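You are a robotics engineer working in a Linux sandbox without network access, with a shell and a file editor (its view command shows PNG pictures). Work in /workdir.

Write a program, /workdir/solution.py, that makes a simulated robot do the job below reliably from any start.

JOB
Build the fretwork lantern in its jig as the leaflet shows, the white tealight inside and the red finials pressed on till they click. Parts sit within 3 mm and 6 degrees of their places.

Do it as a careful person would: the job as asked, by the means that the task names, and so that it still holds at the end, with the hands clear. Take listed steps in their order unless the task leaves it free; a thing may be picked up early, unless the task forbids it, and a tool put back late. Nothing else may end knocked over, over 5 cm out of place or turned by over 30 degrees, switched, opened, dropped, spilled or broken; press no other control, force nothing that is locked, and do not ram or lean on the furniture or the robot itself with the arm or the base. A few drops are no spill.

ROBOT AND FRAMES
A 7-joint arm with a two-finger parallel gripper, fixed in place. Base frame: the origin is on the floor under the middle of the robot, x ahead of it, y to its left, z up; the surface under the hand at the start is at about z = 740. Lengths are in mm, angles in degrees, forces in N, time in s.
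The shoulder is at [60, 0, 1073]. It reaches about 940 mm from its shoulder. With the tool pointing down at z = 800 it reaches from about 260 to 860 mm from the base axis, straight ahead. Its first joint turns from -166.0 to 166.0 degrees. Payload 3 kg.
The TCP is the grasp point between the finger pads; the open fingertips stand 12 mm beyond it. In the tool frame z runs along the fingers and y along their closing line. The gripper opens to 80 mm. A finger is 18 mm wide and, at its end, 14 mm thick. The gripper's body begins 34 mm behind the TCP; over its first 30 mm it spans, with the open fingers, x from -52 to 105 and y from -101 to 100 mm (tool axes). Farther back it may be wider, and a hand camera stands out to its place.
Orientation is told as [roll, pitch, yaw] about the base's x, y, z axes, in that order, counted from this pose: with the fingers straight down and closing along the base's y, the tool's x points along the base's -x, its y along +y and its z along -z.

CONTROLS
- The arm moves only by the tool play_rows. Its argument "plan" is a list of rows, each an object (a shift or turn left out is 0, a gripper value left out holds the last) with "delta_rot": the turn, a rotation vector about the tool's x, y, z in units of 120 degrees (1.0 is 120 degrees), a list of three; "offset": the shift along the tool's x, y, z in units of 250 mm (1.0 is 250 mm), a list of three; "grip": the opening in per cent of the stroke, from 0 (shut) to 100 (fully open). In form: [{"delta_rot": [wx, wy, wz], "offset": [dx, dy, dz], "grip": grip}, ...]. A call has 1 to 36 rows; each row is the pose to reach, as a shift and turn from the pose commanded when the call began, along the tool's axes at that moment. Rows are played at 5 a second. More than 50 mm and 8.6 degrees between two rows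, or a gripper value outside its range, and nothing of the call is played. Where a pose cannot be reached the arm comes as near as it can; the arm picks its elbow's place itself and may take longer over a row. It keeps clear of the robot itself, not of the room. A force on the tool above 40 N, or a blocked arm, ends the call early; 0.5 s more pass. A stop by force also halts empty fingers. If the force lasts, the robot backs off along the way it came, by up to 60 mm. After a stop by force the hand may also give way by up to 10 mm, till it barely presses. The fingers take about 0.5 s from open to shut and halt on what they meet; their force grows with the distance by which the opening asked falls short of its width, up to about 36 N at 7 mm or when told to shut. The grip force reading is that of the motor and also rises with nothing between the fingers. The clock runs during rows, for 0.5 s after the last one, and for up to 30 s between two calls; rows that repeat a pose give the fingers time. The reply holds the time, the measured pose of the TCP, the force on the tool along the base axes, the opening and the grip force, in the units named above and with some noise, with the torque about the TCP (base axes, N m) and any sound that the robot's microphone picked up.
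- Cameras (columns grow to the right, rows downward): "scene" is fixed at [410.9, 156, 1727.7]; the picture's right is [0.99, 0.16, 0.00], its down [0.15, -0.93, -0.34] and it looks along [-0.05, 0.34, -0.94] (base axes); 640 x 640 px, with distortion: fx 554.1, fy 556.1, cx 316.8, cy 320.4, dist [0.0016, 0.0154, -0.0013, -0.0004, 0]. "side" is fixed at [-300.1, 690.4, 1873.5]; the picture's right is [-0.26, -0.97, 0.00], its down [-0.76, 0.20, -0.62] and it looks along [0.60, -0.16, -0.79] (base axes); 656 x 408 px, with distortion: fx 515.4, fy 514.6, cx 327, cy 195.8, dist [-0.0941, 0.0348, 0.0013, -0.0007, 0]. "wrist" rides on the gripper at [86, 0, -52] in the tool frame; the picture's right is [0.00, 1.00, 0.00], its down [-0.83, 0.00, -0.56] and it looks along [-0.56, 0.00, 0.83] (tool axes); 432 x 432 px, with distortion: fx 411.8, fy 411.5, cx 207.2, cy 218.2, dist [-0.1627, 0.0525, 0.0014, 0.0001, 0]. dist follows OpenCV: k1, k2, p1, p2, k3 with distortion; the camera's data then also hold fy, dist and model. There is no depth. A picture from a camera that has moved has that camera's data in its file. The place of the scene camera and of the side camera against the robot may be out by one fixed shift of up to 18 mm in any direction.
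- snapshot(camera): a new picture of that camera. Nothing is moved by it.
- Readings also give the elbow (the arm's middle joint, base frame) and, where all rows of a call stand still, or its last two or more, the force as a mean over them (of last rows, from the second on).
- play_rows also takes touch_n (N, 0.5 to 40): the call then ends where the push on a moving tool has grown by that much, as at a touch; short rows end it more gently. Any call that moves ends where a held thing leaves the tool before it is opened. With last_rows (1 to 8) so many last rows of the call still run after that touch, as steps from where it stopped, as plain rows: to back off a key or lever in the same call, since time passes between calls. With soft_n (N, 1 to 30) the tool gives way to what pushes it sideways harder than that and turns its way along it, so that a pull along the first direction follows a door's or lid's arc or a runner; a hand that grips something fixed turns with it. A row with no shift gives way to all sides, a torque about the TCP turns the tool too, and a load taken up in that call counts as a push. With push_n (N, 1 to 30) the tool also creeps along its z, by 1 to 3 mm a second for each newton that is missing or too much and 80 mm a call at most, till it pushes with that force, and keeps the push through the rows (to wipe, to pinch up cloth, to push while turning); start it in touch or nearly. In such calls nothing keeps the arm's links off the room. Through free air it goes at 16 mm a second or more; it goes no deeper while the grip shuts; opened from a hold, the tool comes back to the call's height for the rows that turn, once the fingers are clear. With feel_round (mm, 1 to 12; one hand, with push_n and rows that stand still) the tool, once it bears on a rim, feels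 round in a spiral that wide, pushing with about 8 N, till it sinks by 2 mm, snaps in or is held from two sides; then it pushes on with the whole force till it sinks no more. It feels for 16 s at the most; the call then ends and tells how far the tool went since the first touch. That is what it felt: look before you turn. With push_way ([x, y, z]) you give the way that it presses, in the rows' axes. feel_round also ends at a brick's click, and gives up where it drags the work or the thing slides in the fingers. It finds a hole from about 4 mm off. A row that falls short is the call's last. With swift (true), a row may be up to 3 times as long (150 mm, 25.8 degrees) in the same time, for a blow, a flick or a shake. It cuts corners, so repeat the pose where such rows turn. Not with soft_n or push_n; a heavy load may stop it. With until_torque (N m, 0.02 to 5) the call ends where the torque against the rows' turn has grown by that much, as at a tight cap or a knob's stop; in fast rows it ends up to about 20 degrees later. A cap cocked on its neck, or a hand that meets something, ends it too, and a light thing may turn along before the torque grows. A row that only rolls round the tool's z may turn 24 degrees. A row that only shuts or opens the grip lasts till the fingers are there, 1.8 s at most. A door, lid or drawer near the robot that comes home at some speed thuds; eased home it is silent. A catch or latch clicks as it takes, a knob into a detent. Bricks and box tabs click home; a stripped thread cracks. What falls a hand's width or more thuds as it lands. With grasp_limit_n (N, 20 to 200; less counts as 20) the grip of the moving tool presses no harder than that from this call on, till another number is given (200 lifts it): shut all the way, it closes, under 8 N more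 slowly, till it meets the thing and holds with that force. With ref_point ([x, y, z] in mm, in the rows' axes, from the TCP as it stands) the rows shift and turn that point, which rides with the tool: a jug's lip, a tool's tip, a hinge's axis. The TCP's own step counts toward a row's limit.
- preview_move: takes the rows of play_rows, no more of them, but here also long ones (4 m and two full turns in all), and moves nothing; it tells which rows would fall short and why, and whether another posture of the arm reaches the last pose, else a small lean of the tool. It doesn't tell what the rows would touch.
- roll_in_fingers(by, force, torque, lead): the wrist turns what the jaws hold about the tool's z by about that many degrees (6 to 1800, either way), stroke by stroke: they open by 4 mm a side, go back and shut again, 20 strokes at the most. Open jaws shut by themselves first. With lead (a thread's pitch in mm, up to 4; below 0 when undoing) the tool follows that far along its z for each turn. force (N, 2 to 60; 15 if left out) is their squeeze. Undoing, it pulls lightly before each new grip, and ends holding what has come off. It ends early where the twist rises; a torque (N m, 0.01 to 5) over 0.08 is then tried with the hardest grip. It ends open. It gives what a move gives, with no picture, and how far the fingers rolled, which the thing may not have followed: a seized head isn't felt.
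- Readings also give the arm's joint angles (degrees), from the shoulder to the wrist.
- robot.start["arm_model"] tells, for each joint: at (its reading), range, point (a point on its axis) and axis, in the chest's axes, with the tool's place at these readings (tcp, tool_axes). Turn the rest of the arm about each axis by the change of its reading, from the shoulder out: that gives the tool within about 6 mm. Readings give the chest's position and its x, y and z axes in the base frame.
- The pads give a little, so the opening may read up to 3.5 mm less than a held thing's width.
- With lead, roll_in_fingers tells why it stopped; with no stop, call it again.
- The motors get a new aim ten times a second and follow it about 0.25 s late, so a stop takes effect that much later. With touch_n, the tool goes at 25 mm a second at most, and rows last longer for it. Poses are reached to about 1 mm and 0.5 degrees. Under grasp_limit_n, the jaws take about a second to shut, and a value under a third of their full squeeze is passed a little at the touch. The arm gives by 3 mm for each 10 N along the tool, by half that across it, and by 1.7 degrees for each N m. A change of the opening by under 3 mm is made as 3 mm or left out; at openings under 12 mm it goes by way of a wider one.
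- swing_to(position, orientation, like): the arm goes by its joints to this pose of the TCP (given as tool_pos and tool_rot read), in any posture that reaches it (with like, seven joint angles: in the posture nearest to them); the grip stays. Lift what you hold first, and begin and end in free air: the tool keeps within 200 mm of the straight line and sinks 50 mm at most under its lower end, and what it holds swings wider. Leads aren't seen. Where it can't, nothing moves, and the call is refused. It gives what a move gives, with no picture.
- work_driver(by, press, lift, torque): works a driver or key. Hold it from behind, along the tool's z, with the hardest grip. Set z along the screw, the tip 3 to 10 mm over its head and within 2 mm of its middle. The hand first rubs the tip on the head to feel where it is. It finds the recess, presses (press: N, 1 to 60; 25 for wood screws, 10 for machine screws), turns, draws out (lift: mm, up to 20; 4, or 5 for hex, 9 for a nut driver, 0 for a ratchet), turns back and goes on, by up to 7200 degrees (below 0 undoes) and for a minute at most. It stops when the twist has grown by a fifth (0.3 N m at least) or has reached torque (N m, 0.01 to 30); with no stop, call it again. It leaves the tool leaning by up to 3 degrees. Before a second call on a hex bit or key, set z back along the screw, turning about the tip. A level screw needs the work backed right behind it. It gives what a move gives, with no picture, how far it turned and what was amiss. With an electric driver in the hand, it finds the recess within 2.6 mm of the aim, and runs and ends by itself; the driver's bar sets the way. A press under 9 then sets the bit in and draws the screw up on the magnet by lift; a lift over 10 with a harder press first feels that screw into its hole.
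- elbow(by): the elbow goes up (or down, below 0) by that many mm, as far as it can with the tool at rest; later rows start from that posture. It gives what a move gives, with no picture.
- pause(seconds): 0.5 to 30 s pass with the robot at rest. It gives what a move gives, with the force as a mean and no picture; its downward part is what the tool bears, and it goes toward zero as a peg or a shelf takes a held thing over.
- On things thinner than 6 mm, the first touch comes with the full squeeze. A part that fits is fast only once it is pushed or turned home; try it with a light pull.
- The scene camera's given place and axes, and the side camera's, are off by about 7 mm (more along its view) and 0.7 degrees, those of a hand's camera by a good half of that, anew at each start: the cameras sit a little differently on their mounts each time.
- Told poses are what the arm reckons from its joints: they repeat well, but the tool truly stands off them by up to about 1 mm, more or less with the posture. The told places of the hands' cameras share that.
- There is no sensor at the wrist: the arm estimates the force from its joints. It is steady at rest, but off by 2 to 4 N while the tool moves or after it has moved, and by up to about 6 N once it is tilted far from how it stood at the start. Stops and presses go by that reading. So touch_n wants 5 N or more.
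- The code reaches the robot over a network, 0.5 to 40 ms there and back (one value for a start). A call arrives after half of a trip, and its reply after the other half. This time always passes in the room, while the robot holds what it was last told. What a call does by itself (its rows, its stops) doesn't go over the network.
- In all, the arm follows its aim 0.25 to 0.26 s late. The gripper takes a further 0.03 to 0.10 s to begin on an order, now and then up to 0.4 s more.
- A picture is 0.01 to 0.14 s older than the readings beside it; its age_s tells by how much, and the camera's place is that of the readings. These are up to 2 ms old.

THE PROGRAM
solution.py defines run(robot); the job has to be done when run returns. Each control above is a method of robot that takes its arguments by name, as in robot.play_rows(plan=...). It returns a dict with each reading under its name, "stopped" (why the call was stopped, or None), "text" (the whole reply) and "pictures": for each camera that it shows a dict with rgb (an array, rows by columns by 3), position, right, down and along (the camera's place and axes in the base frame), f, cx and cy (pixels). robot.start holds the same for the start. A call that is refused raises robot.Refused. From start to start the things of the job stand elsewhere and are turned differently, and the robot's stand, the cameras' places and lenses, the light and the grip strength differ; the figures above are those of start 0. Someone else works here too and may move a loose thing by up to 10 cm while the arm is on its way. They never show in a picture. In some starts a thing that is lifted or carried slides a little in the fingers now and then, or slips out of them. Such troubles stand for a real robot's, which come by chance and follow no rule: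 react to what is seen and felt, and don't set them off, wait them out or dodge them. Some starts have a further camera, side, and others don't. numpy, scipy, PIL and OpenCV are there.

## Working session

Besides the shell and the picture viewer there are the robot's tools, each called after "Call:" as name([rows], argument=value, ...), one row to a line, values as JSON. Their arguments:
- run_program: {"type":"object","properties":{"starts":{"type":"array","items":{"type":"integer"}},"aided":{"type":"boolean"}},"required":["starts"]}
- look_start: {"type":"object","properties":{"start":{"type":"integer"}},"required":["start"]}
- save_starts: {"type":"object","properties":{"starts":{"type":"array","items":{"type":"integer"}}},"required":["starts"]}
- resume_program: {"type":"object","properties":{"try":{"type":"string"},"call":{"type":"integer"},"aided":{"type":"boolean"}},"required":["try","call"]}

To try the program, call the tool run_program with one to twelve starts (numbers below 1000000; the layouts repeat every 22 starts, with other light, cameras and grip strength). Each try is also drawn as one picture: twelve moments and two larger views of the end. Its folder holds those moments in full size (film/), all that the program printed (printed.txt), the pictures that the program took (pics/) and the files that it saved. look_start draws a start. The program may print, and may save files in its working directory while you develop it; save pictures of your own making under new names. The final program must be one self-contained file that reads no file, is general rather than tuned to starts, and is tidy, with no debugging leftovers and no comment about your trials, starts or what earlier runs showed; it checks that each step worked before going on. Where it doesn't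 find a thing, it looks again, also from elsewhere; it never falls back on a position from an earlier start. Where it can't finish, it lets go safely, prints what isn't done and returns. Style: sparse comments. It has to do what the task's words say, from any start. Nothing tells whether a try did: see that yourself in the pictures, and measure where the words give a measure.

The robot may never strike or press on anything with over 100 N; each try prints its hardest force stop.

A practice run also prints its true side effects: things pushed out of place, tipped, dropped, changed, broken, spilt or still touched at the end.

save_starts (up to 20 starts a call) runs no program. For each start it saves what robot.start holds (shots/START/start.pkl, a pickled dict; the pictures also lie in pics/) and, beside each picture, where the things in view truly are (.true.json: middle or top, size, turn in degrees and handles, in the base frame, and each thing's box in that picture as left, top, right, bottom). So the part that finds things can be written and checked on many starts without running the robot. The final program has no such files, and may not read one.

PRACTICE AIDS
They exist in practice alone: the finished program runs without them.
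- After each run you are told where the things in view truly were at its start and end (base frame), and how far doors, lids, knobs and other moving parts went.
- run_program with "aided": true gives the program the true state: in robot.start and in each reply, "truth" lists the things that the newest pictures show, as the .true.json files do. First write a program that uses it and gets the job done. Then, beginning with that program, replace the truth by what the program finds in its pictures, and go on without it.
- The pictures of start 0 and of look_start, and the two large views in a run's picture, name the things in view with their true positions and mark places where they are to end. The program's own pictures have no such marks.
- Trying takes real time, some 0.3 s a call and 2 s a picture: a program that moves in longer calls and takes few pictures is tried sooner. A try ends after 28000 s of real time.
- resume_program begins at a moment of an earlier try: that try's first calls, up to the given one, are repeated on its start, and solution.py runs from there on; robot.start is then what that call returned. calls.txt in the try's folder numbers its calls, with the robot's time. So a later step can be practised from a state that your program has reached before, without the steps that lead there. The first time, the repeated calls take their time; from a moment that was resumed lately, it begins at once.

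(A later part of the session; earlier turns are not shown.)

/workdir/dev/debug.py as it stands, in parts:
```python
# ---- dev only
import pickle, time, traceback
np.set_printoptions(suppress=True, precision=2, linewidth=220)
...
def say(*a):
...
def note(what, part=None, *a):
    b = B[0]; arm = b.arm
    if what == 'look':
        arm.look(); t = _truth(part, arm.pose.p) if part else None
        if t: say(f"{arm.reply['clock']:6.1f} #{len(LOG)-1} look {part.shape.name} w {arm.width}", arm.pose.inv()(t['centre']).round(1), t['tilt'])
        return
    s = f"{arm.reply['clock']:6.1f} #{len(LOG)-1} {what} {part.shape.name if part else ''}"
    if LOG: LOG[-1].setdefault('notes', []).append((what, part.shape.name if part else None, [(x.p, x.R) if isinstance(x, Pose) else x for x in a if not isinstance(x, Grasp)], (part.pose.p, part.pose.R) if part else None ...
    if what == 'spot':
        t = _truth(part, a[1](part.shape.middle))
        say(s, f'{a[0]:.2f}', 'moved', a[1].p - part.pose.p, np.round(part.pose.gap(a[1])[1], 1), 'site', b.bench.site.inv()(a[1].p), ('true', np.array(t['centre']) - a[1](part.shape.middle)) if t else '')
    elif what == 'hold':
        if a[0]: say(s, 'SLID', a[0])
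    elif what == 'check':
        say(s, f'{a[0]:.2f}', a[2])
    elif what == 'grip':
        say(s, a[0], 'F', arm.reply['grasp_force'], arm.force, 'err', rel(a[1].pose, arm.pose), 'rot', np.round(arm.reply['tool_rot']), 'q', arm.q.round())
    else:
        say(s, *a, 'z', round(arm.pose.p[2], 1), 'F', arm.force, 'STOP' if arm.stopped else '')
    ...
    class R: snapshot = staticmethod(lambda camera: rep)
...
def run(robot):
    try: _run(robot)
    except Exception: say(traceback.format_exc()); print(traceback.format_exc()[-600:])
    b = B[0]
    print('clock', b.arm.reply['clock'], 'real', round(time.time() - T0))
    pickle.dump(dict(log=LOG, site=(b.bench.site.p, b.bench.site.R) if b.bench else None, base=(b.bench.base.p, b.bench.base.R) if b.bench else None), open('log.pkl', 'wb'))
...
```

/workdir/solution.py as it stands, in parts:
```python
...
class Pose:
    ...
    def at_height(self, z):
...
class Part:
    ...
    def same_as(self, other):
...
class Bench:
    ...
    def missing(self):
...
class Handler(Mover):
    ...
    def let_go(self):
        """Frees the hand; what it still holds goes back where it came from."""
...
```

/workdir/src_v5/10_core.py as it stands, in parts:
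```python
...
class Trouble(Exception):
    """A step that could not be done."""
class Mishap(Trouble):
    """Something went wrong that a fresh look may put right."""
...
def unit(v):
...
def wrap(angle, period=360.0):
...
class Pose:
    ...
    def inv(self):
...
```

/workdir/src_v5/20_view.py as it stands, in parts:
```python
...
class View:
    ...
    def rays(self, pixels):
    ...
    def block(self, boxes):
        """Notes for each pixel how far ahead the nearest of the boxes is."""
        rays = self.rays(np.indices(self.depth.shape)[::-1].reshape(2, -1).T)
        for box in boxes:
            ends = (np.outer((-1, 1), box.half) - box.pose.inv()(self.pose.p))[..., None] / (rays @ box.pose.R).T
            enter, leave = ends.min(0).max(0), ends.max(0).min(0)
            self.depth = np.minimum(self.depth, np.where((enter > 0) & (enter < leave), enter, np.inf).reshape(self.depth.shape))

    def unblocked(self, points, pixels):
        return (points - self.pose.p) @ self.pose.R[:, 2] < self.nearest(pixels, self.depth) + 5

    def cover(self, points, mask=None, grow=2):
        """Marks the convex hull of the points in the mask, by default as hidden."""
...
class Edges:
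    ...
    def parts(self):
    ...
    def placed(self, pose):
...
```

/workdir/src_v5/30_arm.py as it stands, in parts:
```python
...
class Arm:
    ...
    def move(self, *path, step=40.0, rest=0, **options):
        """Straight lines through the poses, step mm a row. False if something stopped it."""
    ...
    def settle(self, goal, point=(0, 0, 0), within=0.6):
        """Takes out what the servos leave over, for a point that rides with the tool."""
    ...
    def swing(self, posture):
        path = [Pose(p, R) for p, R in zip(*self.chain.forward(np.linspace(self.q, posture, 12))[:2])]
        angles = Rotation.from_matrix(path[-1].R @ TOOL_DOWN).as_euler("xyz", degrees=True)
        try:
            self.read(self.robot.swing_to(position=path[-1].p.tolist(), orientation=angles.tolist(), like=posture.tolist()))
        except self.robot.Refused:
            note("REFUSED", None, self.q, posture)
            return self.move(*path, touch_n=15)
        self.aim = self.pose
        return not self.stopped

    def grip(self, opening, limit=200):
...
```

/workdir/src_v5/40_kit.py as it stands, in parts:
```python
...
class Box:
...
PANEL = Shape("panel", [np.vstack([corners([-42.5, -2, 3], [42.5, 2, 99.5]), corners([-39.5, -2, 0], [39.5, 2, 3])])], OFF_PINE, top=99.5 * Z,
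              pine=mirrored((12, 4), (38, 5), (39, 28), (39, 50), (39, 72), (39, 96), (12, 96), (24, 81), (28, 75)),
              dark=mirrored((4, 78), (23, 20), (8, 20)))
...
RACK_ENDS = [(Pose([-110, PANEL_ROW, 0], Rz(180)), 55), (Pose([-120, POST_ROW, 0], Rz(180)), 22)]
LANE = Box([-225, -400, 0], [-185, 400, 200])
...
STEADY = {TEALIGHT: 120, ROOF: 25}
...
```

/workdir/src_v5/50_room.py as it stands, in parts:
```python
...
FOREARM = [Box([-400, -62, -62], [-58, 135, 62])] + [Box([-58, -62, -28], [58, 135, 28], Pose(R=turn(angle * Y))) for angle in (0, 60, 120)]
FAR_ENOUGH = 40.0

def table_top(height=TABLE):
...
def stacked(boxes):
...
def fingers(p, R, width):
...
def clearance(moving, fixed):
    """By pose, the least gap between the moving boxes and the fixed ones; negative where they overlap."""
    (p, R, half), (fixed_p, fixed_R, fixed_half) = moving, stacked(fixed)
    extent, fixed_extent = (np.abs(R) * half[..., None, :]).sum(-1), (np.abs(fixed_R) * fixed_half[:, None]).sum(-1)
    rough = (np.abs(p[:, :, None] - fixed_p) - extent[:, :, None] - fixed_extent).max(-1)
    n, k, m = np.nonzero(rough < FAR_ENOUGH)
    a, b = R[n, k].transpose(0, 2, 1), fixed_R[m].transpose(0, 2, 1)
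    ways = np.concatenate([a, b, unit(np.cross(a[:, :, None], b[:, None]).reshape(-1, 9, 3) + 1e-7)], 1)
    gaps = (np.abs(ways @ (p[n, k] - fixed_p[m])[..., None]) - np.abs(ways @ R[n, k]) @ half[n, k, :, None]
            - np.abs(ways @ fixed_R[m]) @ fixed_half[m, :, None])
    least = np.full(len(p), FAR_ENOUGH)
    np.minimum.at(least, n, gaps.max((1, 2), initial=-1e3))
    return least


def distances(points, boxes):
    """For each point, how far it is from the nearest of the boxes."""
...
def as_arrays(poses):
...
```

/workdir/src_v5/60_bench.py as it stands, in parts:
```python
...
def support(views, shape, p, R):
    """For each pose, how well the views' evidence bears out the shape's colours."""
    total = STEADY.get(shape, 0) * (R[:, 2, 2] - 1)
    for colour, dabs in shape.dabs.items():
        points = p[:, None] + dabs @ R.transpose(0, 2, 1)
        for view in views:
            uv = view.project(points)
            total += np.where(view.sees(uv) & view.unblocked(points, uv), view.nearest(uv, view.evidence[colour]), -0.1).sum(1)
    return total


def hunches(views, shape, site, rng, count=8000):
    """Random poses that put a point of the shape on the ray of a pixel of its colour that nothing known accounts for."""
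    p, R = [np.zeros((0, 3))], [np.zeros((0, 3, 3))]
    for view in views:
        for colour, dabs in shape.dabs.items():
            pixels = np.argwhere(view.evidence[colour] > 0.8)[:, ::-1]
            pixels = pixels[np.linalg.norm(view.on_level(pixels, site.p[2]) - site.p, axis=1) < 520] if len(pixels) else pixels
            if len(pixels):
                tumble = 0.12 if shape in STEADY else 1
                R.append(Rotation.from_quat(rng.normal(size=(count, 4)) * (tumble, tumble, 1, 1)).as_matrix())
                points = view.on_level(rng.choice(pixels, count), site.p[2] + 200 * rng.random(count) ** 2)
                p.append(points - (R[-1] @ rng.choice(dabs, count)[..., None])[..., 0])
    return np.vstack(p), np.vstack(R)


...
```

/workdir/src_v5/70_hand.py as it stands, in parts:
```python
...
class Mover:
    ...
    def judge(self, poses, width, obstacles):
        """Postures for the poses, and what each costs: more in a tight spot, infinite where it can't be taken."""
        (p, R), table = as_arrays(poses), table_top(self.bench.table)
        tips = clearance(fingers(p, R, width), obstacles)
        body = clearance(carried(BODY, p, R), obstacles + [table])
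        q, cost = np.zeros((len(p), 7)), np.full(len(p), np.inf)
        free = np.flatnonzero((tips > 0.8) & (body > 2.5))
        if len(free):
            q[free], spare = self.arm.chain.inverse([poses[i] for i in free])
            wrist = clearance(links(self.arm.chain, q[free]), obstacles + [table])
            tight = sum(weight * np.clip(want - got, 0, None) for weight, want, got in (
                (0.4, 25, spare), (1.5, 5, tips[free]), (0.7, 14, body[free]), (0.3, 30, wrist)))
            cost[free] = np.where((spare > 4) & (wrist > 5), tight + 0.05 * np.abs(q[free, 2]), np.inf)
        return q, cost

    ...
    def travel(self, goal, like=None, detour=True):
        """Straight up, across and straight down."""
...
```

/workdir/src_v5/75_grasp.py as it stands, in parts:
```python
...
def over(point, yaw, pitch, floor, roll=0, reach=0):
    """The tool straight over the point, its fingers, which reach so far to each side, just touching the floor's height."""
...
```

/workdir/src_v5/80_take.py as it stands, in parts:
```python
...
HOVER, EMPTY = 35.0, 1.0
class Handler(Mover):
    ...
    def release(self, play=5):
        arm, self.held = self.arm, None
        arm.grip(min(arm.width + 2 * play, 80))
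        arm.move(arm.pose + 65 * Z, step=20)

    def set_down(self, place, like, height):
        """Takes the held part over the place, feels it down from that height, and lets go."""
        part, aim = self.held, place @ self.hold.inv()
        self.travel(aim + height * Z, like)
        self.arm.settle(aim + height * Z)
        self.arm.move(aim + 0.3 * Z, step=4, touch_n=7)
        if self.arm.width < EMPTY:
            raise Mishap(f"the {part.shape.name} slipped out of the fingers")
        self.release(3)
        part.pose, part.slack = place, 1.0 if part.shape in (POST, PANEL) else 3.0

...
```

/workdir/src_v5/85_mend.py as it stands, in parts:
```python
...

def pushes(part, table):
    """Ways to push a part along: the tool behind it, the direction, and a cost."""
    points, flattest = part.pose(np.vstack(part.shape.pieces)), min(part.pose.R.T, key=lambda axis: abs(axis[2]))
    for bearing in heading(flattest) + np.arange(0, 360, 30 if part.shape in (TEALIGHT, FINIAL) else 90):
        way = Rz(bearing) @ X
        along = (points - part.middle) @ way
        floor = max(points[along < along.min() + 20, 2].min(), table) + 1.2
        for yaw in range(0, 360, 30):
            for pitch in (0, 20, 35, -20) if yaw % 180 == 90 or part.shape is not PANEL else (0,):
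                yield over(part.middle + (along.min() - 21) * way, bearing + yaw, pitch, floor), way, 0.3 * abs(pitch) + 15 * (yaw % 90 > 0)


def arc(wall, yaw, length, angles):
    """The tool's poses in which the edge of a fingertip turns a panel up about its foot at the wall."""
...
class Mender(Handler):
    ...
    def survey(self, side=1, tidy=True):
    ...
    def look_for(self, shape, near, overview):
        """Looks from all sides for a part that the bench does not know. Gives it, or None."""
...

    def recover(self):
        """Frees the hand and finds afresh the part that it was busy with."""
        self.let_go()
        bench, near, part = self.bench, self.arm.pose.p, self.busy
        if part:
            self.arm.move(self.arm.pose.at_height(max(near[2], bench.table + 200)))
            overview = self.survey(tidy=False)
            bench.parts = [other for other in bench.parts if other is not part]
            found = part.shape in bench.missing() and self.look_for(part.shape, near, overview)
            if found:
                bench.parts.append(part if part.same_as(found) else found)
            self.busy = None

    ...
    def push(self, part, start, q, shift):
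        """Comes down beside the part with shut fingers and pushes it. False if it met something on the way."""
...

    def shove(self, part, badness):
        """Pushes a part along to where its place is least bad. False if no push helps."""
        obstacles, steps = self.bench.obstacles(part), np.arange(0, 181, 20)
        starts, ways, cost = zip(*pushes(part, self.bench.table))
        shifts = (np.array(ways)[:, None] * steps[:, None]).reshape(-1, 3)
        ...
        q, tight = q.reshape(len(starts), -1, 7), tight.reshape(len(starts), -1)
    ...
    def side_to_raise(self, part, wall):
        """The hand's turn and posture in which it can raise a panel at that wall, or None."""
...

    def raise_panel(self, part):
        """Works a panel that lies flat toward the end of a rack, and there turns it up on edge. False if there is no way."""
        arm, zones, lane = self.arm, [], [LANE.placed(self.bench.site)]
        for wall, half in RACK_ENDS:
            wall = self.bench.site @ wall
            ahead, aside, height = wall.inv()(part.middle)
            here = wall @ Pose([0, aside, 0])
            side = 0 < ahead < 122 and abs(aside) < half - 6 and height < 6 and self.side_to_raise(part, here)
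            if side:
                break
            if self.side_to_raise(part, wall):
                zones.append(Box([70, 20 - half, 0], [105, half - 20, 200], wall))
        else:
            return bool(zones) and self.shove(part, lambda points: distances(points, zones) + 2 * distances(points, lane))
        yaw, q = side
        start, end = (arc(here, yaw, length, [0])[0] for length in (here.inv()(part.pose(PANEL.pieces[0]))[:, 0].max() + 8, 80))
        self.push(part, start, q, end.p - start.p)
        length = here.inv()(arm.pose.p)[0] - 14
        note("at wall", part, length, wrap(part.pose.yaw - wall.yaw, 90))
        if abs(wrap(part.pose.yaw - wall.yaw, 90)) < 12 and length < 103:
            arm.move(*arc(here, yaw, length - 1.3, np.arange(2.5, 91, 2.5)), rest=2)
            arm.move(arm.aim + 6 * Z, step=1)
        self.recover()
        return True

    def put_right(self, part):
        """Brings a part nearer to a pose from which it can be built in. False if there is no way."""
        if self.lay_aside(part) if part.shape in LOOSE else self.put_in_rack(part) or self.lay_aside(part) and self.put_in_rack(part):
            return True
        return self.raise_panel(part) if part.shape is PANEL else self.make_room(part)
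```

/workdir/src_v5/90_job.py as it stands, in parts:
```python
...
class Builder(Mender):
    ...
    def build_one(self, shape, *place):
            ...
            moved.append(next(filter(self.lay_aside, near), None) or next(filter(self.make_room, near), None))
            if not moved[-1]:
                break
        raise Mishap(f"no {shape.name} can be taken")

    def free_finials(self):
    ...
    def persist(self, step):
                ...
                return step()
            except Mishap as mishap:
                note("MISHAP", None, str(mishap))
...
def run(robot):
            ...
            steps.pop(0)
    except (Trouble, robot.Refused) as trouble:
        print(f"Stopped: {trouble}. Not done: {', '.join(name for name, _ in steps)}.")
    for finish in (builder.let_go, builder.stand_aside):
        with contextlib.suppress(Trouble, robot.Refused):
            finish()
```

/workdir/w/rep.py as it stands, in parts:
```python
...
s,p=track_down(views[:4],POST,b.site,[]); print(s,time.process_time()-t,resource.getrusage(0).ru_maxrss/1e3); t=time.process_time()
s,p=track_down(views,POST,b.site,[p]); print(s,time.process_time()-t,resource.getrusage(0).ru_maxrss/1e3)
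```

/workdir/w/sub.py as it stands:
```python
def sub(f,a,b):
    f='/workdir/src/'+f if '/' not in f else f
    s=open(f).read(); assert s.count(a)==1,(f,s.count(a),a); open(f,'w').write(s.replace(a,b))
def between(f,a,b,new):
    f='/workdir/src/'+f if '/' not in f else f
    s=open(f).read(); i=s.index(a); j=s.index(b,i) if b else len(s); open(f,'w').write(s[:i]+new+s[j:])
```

```bash
cd /workdir && grep -n ">>" runs/025_start39/notes.txt | grep -v "click\|thud" | cut -c1-230 | head -12; echo; grep -n -B6 -A3 ">> .*40\|force" runs/025_start34/notes.txt | cut -c1-200 | head -40
```

```text
320:2315.6    >> stopped in row 1: the force on the tool passed its limit at 40 N (the readings are from af {} None z 752.6 F [-1.8 -0.5 -2. ] w 11.3
395:2921.2    >> stopped in row 1: the force on the tool passed its limit at 40 N (the readings are from af {} None z 752.7 F [-0.3  0.1 -2.1] w 9.7
486:3660.0    >> stopped in row 1: the force on the tool passed its limit at 40 N (the readings are from af {} None z 753.0 F [ 4.3  0.3 -0.7] w 4.3
551:4152.5    >> stopped in row 1: the force on the tool passed its limit at 40 N (the readings are from af {} None z 752.6 F [ 5.1  0.1 -1.7] w 4.2
608:4512.1    >> stopped in row 29: the force on the tool changed by as much as was asked; the commanded po {} snap z 909.2 F [ 5.4 -0.3 -0.1] w 0.0
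633:4617.3    >> stopped in row 32: the force on the tool changed by as much as was asked; the commanded po {} snap z 909.1 F [4.7 1.2 1.2] w 0.0
658:4724.4    >> stopped in row 33: the force on the tool changed by as much as was asked; the commanded po {} snap z 909.2 F [4.8 0.8 1. ] w 0.0
673:4808.2    >> stopped in row 30: the force on the tool changed by as much as was asked; the commanded po {} snap z 909.1 F [4.1 1.1 3.6] w 0.0

33-   FOUND err [-1.58  1.88  2.95] tilt 30 30.1
34- 175.1 #34 shut in finial [ 232.23 -264.18    9.98] z 993.5 F [-0.5  1.4  0.2] 
35- 202.3 #35 spot post 0.99 moved [ 0.05 -0.61 -0.1 ] 0.2 site [ 72.52 126.28  16.99] ('true', array([-1.71,  2.54,  2.99]))
36- 211.2 #35 grip post 19.5 F 42.2 [-0.9  2.4  1.5] err [-0.01  0.03 -0.08 -0.33  0.01 -0.33] rot [ -0. -45. 140.] q [   1.   65.    4.   55.   26.   94. -143.]
37- 211.2 #36 look post w 19.5 [ 5.5 -0.8  2.6] 30
38- 212.3 #37 look post w 19.5 [ 6.3 -0.4  2.5] 30
39: 222.7    >> stopped in row 7: the force on the tool passed its limit at 40 N (the readings are from af {} None z 754.0 F [-0.6 -0.5  0.4] w 19.5
40- 228.5 #38 spot post 0.99 moved [ 0.82 -0.15  0.33] 0.4 site [-244.18  149.85   10.33] ('true', array([-0.74,  2.76,  0.12]))
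41- 240.1 #38 grip post 19.2 F 43.0 [0.3 0.  1. ] err [-0.3  -0.3   0.59  0.06  0.16 -0.07] rot [ 0. 23. 90.] q [ 41.  26.  -4. 138. -30.  34. -26.]
42- 240.1 #39 look post w 19.2 [35.8  1.1 21.5] 90
```

```bash
cd /workdir/w && python3 - <<'E'
from sub import *
sub('50_room.py','''    (p, R, half), (fixed_p, fixed_R, fixed_half) = moving, stacked(fixed)
''','''    (p, R, half), (fixed_p, fixed_R, fixed_half) = moving, stacked(fixed)
    if len(p) > BATCH:
        return np.concatenate([clearance([a[i:i + BATCH] for a in moving], fixed) for i in range(0, len(p), BATCH)])
''')
sub('50_room.py','FAR_ENOUGH = 40.0','FAR_ENOUGH, BATCH = 40.0, 600')
sub('60_bench.py','''    total = STEADY.get(shape, 0) * (R[:, 2, 2] - 1)
''','''    if len(p) > BATCH:
        return np.concatenate([support(views, shape, p[i:i + BATCH], R[i:i + BATCH]) for i in range(0, len(p), BATCH)])
    total = STEADY.get(shape, 0) * (R[:, 2, 2] - 1)
''')
sub('60_bench.py','def hunches(views, shape, site, rng, count=8000):','def hunches(views, shape, site, rng):')
sub('60_bench.py','    p, R = [np.zeros((0, 3))], [np.zeros((0, 3, 3))]\n','    p, R, count = [np.zeros((0, 3))], [np.zeros((0, 3, 3))], 32000 // len(views)\n')
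between('20_view.py','        rays = self.rays(np.indices(self.depth.shape)','    def unblocked','''        rays = self.rays(np.indices(self.depth.shape)[::-1].reshape(2, -1).T)
        ways, depth = unit(rays), self.depth.reshape(-1)
        for box in boxes:
            toward, size = box.pose.p - self.pose.p, box.half @ box.half
            near = np.flatnonzero((ways @ toward) ** 2 > toward @ toward - size)
            ends = (np.outer((-1, 1), box.half) + toward @ box.pose.R)[..., None] / (rays[near] @ box.pose.R).T
            enter, leave = ends.min(0).max(0), ends.max(0).min(0)
            depth[near] = np.minimum(depth[near], np.where((enter > 0) & (enter < leave), enter, np.inf))

''')
sub('70_hand.py','tips = clearance(fingers(p, R, width), obstacles)','tips = clearance(fingers(p, R, width), obstacles + [table_top(self.bench.table - 6)])')
sub('80_take.py','''        arm, self.held = self.arm, None
        arm.grip(min(arm.width + 2 * play, 80))
''','''        arm, self.held = self.arm, None
        if arm.width > EMPTY:
            arm.grip(min(arm.width + 2 * play, 80))
''')
between('80_take.py','        part, aim = self.held, place @ self.hold.inv()','        if self.arm.width < EMPTY:','''        part, aim = self.held, place @ self.hold.inv()
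        aim += max(0.3, 1.2 - clearance(fingers(*as_arrays([aim]), self.arm.width + 6), [table_top(self.bench.table)])[0]) * Z
        self.travel(aim + height * Z, like)
        self.arm.settle(aim + height * Z)
        all(self.arm.move(aim + above * Z, step=step, touch_n=7) for above, step in ((8, 4), (0, 1.5)))
''')
sub('85_mend.py','def pushes(part, table):\n    """Ways to push a part along: the tool behind it, the direction, and a cost."""','def pushes(part, table, left):\n    """Ways to push a part along, so far left of its middle: the tool behind it, the direction, and a cost."""')
sub('85_mend.py','''        floor = max(points[along < along.min() + 20, 2].min(), table) + 1.2
''','''        behind = part.middle + (along.min() - 21) * way + left * np.cross(Z, way)
        floor = max(points[along < along.min() + 20, 2].min(), table) + 1.2
''')
sub('85_mend.py','over(part.middle + (along.min() - 21) * way, bearing + yaw, pitch, floor)','over(behind, bearing + yaw, pitch, floor)')
sub('85_mend.py','def shove(self, part, badness):','def shove(self, part, badness, left=0):')
sub('85_mend.py','pushes(part, self.bench.table))','pushes(part, self.bench.table, left))')
between('85_mend.py','    def raise_panel(self, part):','    def put_right','''    def raise_panel(self, part):
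        """Works a panel that lies flat toward the end of a rack, and there turns it up on edge. False if there is no way."""
        site, zones, skew = self.bench.site, [], wrap(part.pose.yaw - self.bench.site.yaw, 90)
        for wall, half in RACK_ENDS:
            ahead, aside, height = (site @ wall).inv()(part.middle)
            here = site @ wall @ Pose([0, aside, 0])
            side = 0 < ahead < 122 and abs(aside) < half - 6 and height < 6 and abs(skew) < 22 and self.side_to_raise(part, here)
            if side:
                return self.turn_up(part, here, *side, square=abs(skew) < 12)
            if self.side_to_raise(part, site @ wall):
                zones.append(Box([70, 20 - half, 0], [105, half - 20, 200], site @ wall))

        def off_zone(points):
            return distances(points, zones) + 2 * distances(points, [LANE.placed(site)])

        def unturned(points):
            return 2 * np.abs(np.linalg.norm(points - part.middle, axis=1) - 1.3 * abs(skew)) + 0.3 * off_zone(points)

        return bool(zones) and (abs(skew) >= 22 and self.shove(part, unturned, 27 * np.sign(skew)) or self.shove(part, off_zone))

    def turn_up(self, part, wall, yaw, q, square):
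        """Pushes a flat panel against the wall; if it lay square to that, goes on to stand it up there."""
        arm = self.arm
        start, end = (arc(wall, yaw, length, [0])[0] for length in (wall.inv()(part.pose(PANEL.pieces[0]))[:, 0].max() + 8, 80))
        self.push(part, start, q, end.p - start.p)
        length = wall.inv()(arm.pose.p)[0] - 14
        note("at wall", part, length, wrap(part.pose.yaw - wall.yaw, 90))
        if square and length < 103:
            arm.move(*arc(wall, yaw, length - 1.3, np.arange(2.5, 91, 2.5)), rest=2)
            arm.move(arm.aim + 6 * Z, step=1)
        else:
            arm.move(arm.pose + 5 * wall.R[:, 0])
        self.recover()
        return True

''')
sub('90_job.py','''            if not moved[-1]:
                break
        raise Mishap(f"no {shape.name} can be taken")''','''            if not moved[-1]:
                self.busy = parts[0]
                raise Mishap(f"no {shape.name} can be taken")
        raise Trouble(f"no {shape.name} can be brought to where it can be taken")''')
sub('90_job.py','            except Mishap as mishap:','            except (Mishap, self.arm.robot.Refused) as mishap:')
sub('90_job.py','''    except (Trouble, robot.Refused) as trouble:
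''','''    except Exception as trouble:
        note("trace")
''')
sub('90_job.py','contextlib.suppress(Trouble, robot.Refused)','contextlib.suppress(Exception)')
sub('30_arm.py','''        except self.robot.Refused:
            note("REFUSED", None, self.q, posture)''','''        except self.robot.Refused:
            note("REFUSED", None, self.q, posture, sys.exc_info()[1])''')
sub('/workdir/dev/debug.py',"    if what == 'look':","    if what == 'trace': return say(traceback.format_exc())\n    if what == 'look':")
sub('/workdir/dev/debug.py',"import pickle, time, traceback","import pickle, time, traceback, sys, resource")
sub('/workdir/dev/debug.py',"round(time.time() - T0))","round(time.time() - T0), 'MB', resource.getrusage(0).ru_maxrss // 1000)")
E
time python3 rep.py; cat dry.py | head -60; cat sum.sh
```

```text
222.544
weigh 2.7588787010000004 222.544
0.7258566978193146 4.60860879 222.544
0.7617521367521367 8.479712094 222.544
from env import *
from sites import site_of
from lay import truth
import time
EV=[]
class Rb:
    class Refused(Exception): pass
class FakeArm(Arm):
    def __init__(s,st):
        s.chain=Chain(st); s.q=np.array(st['joint angles']); p,R=s.chain.forward(s.q)[:2]; s.pose=s.aim=Pose(p[0],R[0]); s.width=80; s.stopped=None; s.reply={'heard':'snap','tool_rot':0}; s.expect=None
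    def move(s,*path,grip=None,**o):
        for g in path:
            q,sp=s.chain.inverse([g],s.q)
            if np.linalg.norm(s.chain.forward(q)[0][0]-g.p)>1.5: EV.append('UNREACH')
            s.q=q[0]; s.pose=s.aim=g
        if grip is not None: s.width=grip
        return True
    def settle(s,*a): pass
    def swing(s,like): s.q=like; p,R=s.chain.forward(like)[:2]; s.pose=s.aim=Pose(p[0],R[0]); return True
    def grip(s,o,limit=0): s.width=max(o,s.expect) if o==0 and s.expect else o; return s.width
    def look(s): return None
class Dry(Builder):
    def survey(s,side=1,tidy=True): s.stand_aside(side)
    def spot(s,part,view): part.slack=0.5
    def check_hold(s): pass
    def in_place(s,part): return True
    def read_grooves(s,p): p.pose=p.pose@Pose(R=Rz(90*np.random.randint(4)))
    def choose(s,part,*a):
        r=Builder.choose(s,part,*a)
        if r: s.arm.expect=r[0].width; s.last=r[0]
        return r
    def lower(s,goal,depth,tip): s.arm.move(goal); return 0
    def lay_aside(s,part):
        xy=s.bench.site.inv()(part.middle); r=Builder.lay_aside(s,part)
        n=sum(p.built for p in s.bench.parts)
        EV.append(f"[{n}{part.shape.name[:2]}({xy[0]:.0f},{xy[1]:.0f})"+(f" c{s.last.cost:.0f}]" if r else " NO]")); return r
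    def push(s,part,start,q,shift):
        s.arm.expect=None; Builder.push(s,part,start,q,shift); b=s.bench; n=np.linalg.norm(shift)
        if abs(n%20-8)<1e-3:
            EV.append(f"push{b.site.inv()(part.middle).round()[:2]}by{(b.site.R.T@shift).round()[:2]}"); part.pose=part.pose+(shift-8*unit(shift))
            if part.shape is PANEL:
                flat=Pose([*part.middle[:2],b.table+2],Rz(heading(part.pose.R[:,2]))@turn(90*Y)@Rz(90))@Pose(-PANEL.middle)
                if clearance(carried(PANEL.boxes,*as_arrays([flat])),b.obstacles(part))[0]>0: part.pose=flat
        else:
            way=unit(shift); foot=(start.p+shift+94*way)*vec(1,1,0)+b.table*Z
            yaw=heading(way)+90*np.round((heading(part.pose.R[:,2])-heading(way))/90); R=Rz(yaw)@turn(90*Y)@Rz(90)
            L=99.5 if abs(R[:,2]@way)>0.5 else 85; skew=abs(wrap(part.pose.yaw-yaw,90))
            s.arm.pose=s.arm.aim=start+shift-0 if 0 else Pose(start.p+shift-(L-80)*way,start.R)
            part.pose=Pose(foot-way*L/2+2*Z,R)@Pose(-PANEL.middle); s.up=(part,foot,way,L); EV.append(f'wall{b.site.inv()(foot).round()[:2]}skew{skew:.0f}')
    def recover(s):
        if getattr(s,'up',None) and s.arm.pose.p[2]>s.bench.table+60:
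            part,foot,way,L=s.up; R=turn(90*np.cross(Z,way))@part.pose.R
            part.pose=min(alike(PANEL,Pose(foot-3*way+L/2*Z,R)@Pose(-PANEL.middle)),key=lambda p:p.R[2,0]); EV.append(f'RAISED{R[2,2]:.0f}')
        s.up=None; s.let_go(); s.busy=None
    def find(s,shape): return s.bench.waiting(shape)[::1 if shape in LOOSE else -1]
    def press(s,part,f): s.arm.expect=None; Builder.press(s,part,f); return 0
    def build_in(s,part,*a):
        r=Builder.build_in(s,part,*a)
        if not r and part.shape is not FINIAL: EV.append('NOWAY '+part.shape.name)
        return r
#!/bin/bash
# summary of a batch
for d in /workdir/runs/$1_start*; do echo "== $(basename $d) $(grep -c ' check ' $d/notes.txt) checks, end $(tail -1 $d/notes.txt | cut -c1-7)"; grep -h "DROP\|MISHAP\|TROUBLE\|   true\|Traceback\|Error\| push \|at wall\|REFUSED" $d/notes.txt | grep -v "dropped (dev)" | sed 's/ z [0-9.]* F .*//; s/; the commanded pose.*//; s/  */ /g' | cut -c1-90 | tr '\n' '|' | cut -c1-${2:-700}; echo; done
real	0m19.914s
user	0m21.002s
sys	0m0.522s
```

```bash
cd /workdir/w && python3 - <<'E'
from sub import *
between('85_mend.py','    def recover(self):','    def read_grooves','''    def find_again(self, part, near):
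        bench, overview = self.bench, self.survey(tidy=False)
        bench.parts = [other for other in bench.parts if other is not part]
        found = part.shape in bench.missing() and self.look_for(part.shape, near, overview)
        if found:
            bench.parts.append(part if part.same_as(found) else found)

    def recover(self):
        """Frees the hand and finds afresh the part that it was busy with."""
        self.let_go()
        if self.busy:
            near = self.arm.pose.p
            self.arm.move(self.arm.pose.at_height(max(near[2], self.bench.table + 200)))
            self.find_again(self.busy, near)
            self.busy = None

''')
sub('90_job.py','                self.busy = parts[0]\n','                self.find_again(parts[0], parts[0].middle)\n')
E
time python3 dry.py "[0,3,7,12]" 2>&1 | tail -n 8 | cut -c1-250; cd /workdir; ./mk final; grep -n "note(\|sys\." solution.py
```

```text
    m=make(s); t0=time.time(); n=len(m.bench.parts); go(m)
  File "/workdir/w/dry.py", line 80, in make
    st=pickle.load(open(f'/workdir/shots/{s}/start.pkl','rb')); L=layout(s); T=site_of(s)
                                                                               ~~~~~~~^^^
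  File "/workdir/w/sites.py", line 6, in site_of
    a=pan[0]['yaw']+90; c=np.mean([x['centre'] for x in posts],0)+Rz(a)@[0,-170,0]; return Pose([c[0],c[1],740],Rz(a))
      ~~~^^^
IndexError: list index out of range
1625 solution.py
real	0m0.595s
user	0m0.702s
sys	0m0.088s
```

```bash
cd /workdir/w && cat sites.py lay.py | head -30; sed -n 76,100p dry.py; ls ../shots
```

```text
from env import *
from lay import truth
import time
def site_of(s):
    t=truth(s); posts=[x for x in t if x['name']=='grooved post']; pan=[x for x in t if x['name']=='fretwork panel']
    a=pan[0]['yaw']+90; c=np.mean([x['centre'] for x in posts],0)+Rz(a)@[0,-170,0]; return Pose([c[0],c[1],740],Rz(a))
if __name__=='__main__':
  ims=[]
  for s in range(22):
    st=pickle.load(open(f'shots/{s}/start.pkl','rb')); v=View(st['pictures']['scene']); T=site_of(s)
    t0=time.time(); near=v.on_level([v.centre],740)[0]; P,sc=find_site(v,near,300,np.arange(0,360,4))
    lf=[x for x in truth(s) if x['name']=='leaflet']
    print(s,T.inv()(near).round(),(P.p-T.p).round(),round(wrap(P.yaw-T.yaw)),round(float(sc),2),round(time.time()-t0,1),[(T.inv()(x['centre']).round(),round(wrap(x['yaw']-T.yaw))) for x in lf],'cam',v.pose.p.round(), 'hand',np.round(st['tool_pos']))
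    c=colours(v); im=v.rgb//2; im[c['wood']]=(160,120,0); im[c['red']]=(255,0,0); im[c['white']]=(255,255,255); ims.append(im)
  mont(ims[:12],4,'w/a.png',480)
import json,pickle,numpy as np,glob
def truth(s):
    out={}
    for f in glob.glob(f'shots/{s}/pics/*.true.json'):
        for x in json.load(open(f))['things']:
            out[(x['name'],tuple(x['centre']))]=x
    return list(out.values())
if __name__=='__main__':
  names=set()
  for s in range(22):
    t=truth(s)
    posts=[x for x in t if x['name']=='grooved post']
    pan=[x for x in t if x['name']=='fretwork panel']
    a=np.radians(pan[0]['yaw']+90); R=np.array([[np.cos(a),-np.sin(a)],[np.sin(a),np.cos(a)]])
    c=np.mean([x['centre'][:2] for x in posts],0)+R@[0,-170]
    out=dict(leaflet=(b.leaflet.p,b.leaflet.R),parts=[(p.shape.name,p.pose.p,p.pose.R) for p in b.parts[8:]],others=[(o.pose.p,o.pose.R,o.half) for o in b.others])
    os.makedirs('/workdir/w/cache',exist_ok=True); pickle.dump(out,open(f,'wb')); return out
SH={s.name:s for s in (TEALIGHT,POST,PANEL,ROOF,FINIAL)}
def make(s,cls=Dry):
    st=pickle.load(open(f'/workdir/shots/{s}/start.pkl','rb')); L=layout(s); T=site_of(s)
    b=Bench(T,Pose(),Pose(*L['leaflet'])); b.stock()
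    b.parts+=[Part(SH[n],Pose(p,R),3.0) for n,p,R in L['parts']]
    b.others=[Box(-h,h,Pose(p,R)) for p,R,h in L['others']]
    r=Rb(); r.start=st; m=cls(r); m.arm=FakeArm(st); m.bench=b; return m
def go(m,upto=5):
    EV.clear()
    try:
        for f in (m.set_tealight,m.set_posts,m.set_panels,m.set_roof,m.set_finials)[:upto]: f()
    except Trouble as e: EV.append('TROUBLE '+str(e))
if __name__=='__main__':
  for s in eval(sys.argv[1]):
    m=make(s); t0=time.time(); n=len(m.bench.parts); go(m)
    print(s,n,len(m.bench.others),sum(p.built for p in m.bench.parts),' '.join(EV),round(time.time()-t0),flush=True)
0
1
10
11
12
13
14
15
16
17
18
19
2
20
21
3
4
5
6
7
8
9
```

```bash
cd /workdir && time python3 w/dry.py "[0,3,7,12]" 2>&1 | tail -n 8 | cut -c1-250; ./mk final
```

```text
0 14 3 14 [1fi(112,71) c5] [11fi(124,-189) c17] [12fi(95,-261) c10] [13fi(136,-252) c10] 12
3 14 1 14 [1fi(-19,-100) c20] [13fi(-145,-78) c5] 9
7 14 4 14 [1fi(108,-82) c0] [1fi(125,112) c10] [13fi(-10,-166) c2] 10
12 14 6 14 [1fi(234,-265) c34] [11fi(-122,41) c9] [12fi(88,-115) c4] [13fi(97,-232) c0] 11
1625 solution.py
real	0m42.062s
user	0m41.602s
sys	0m0.631s
```

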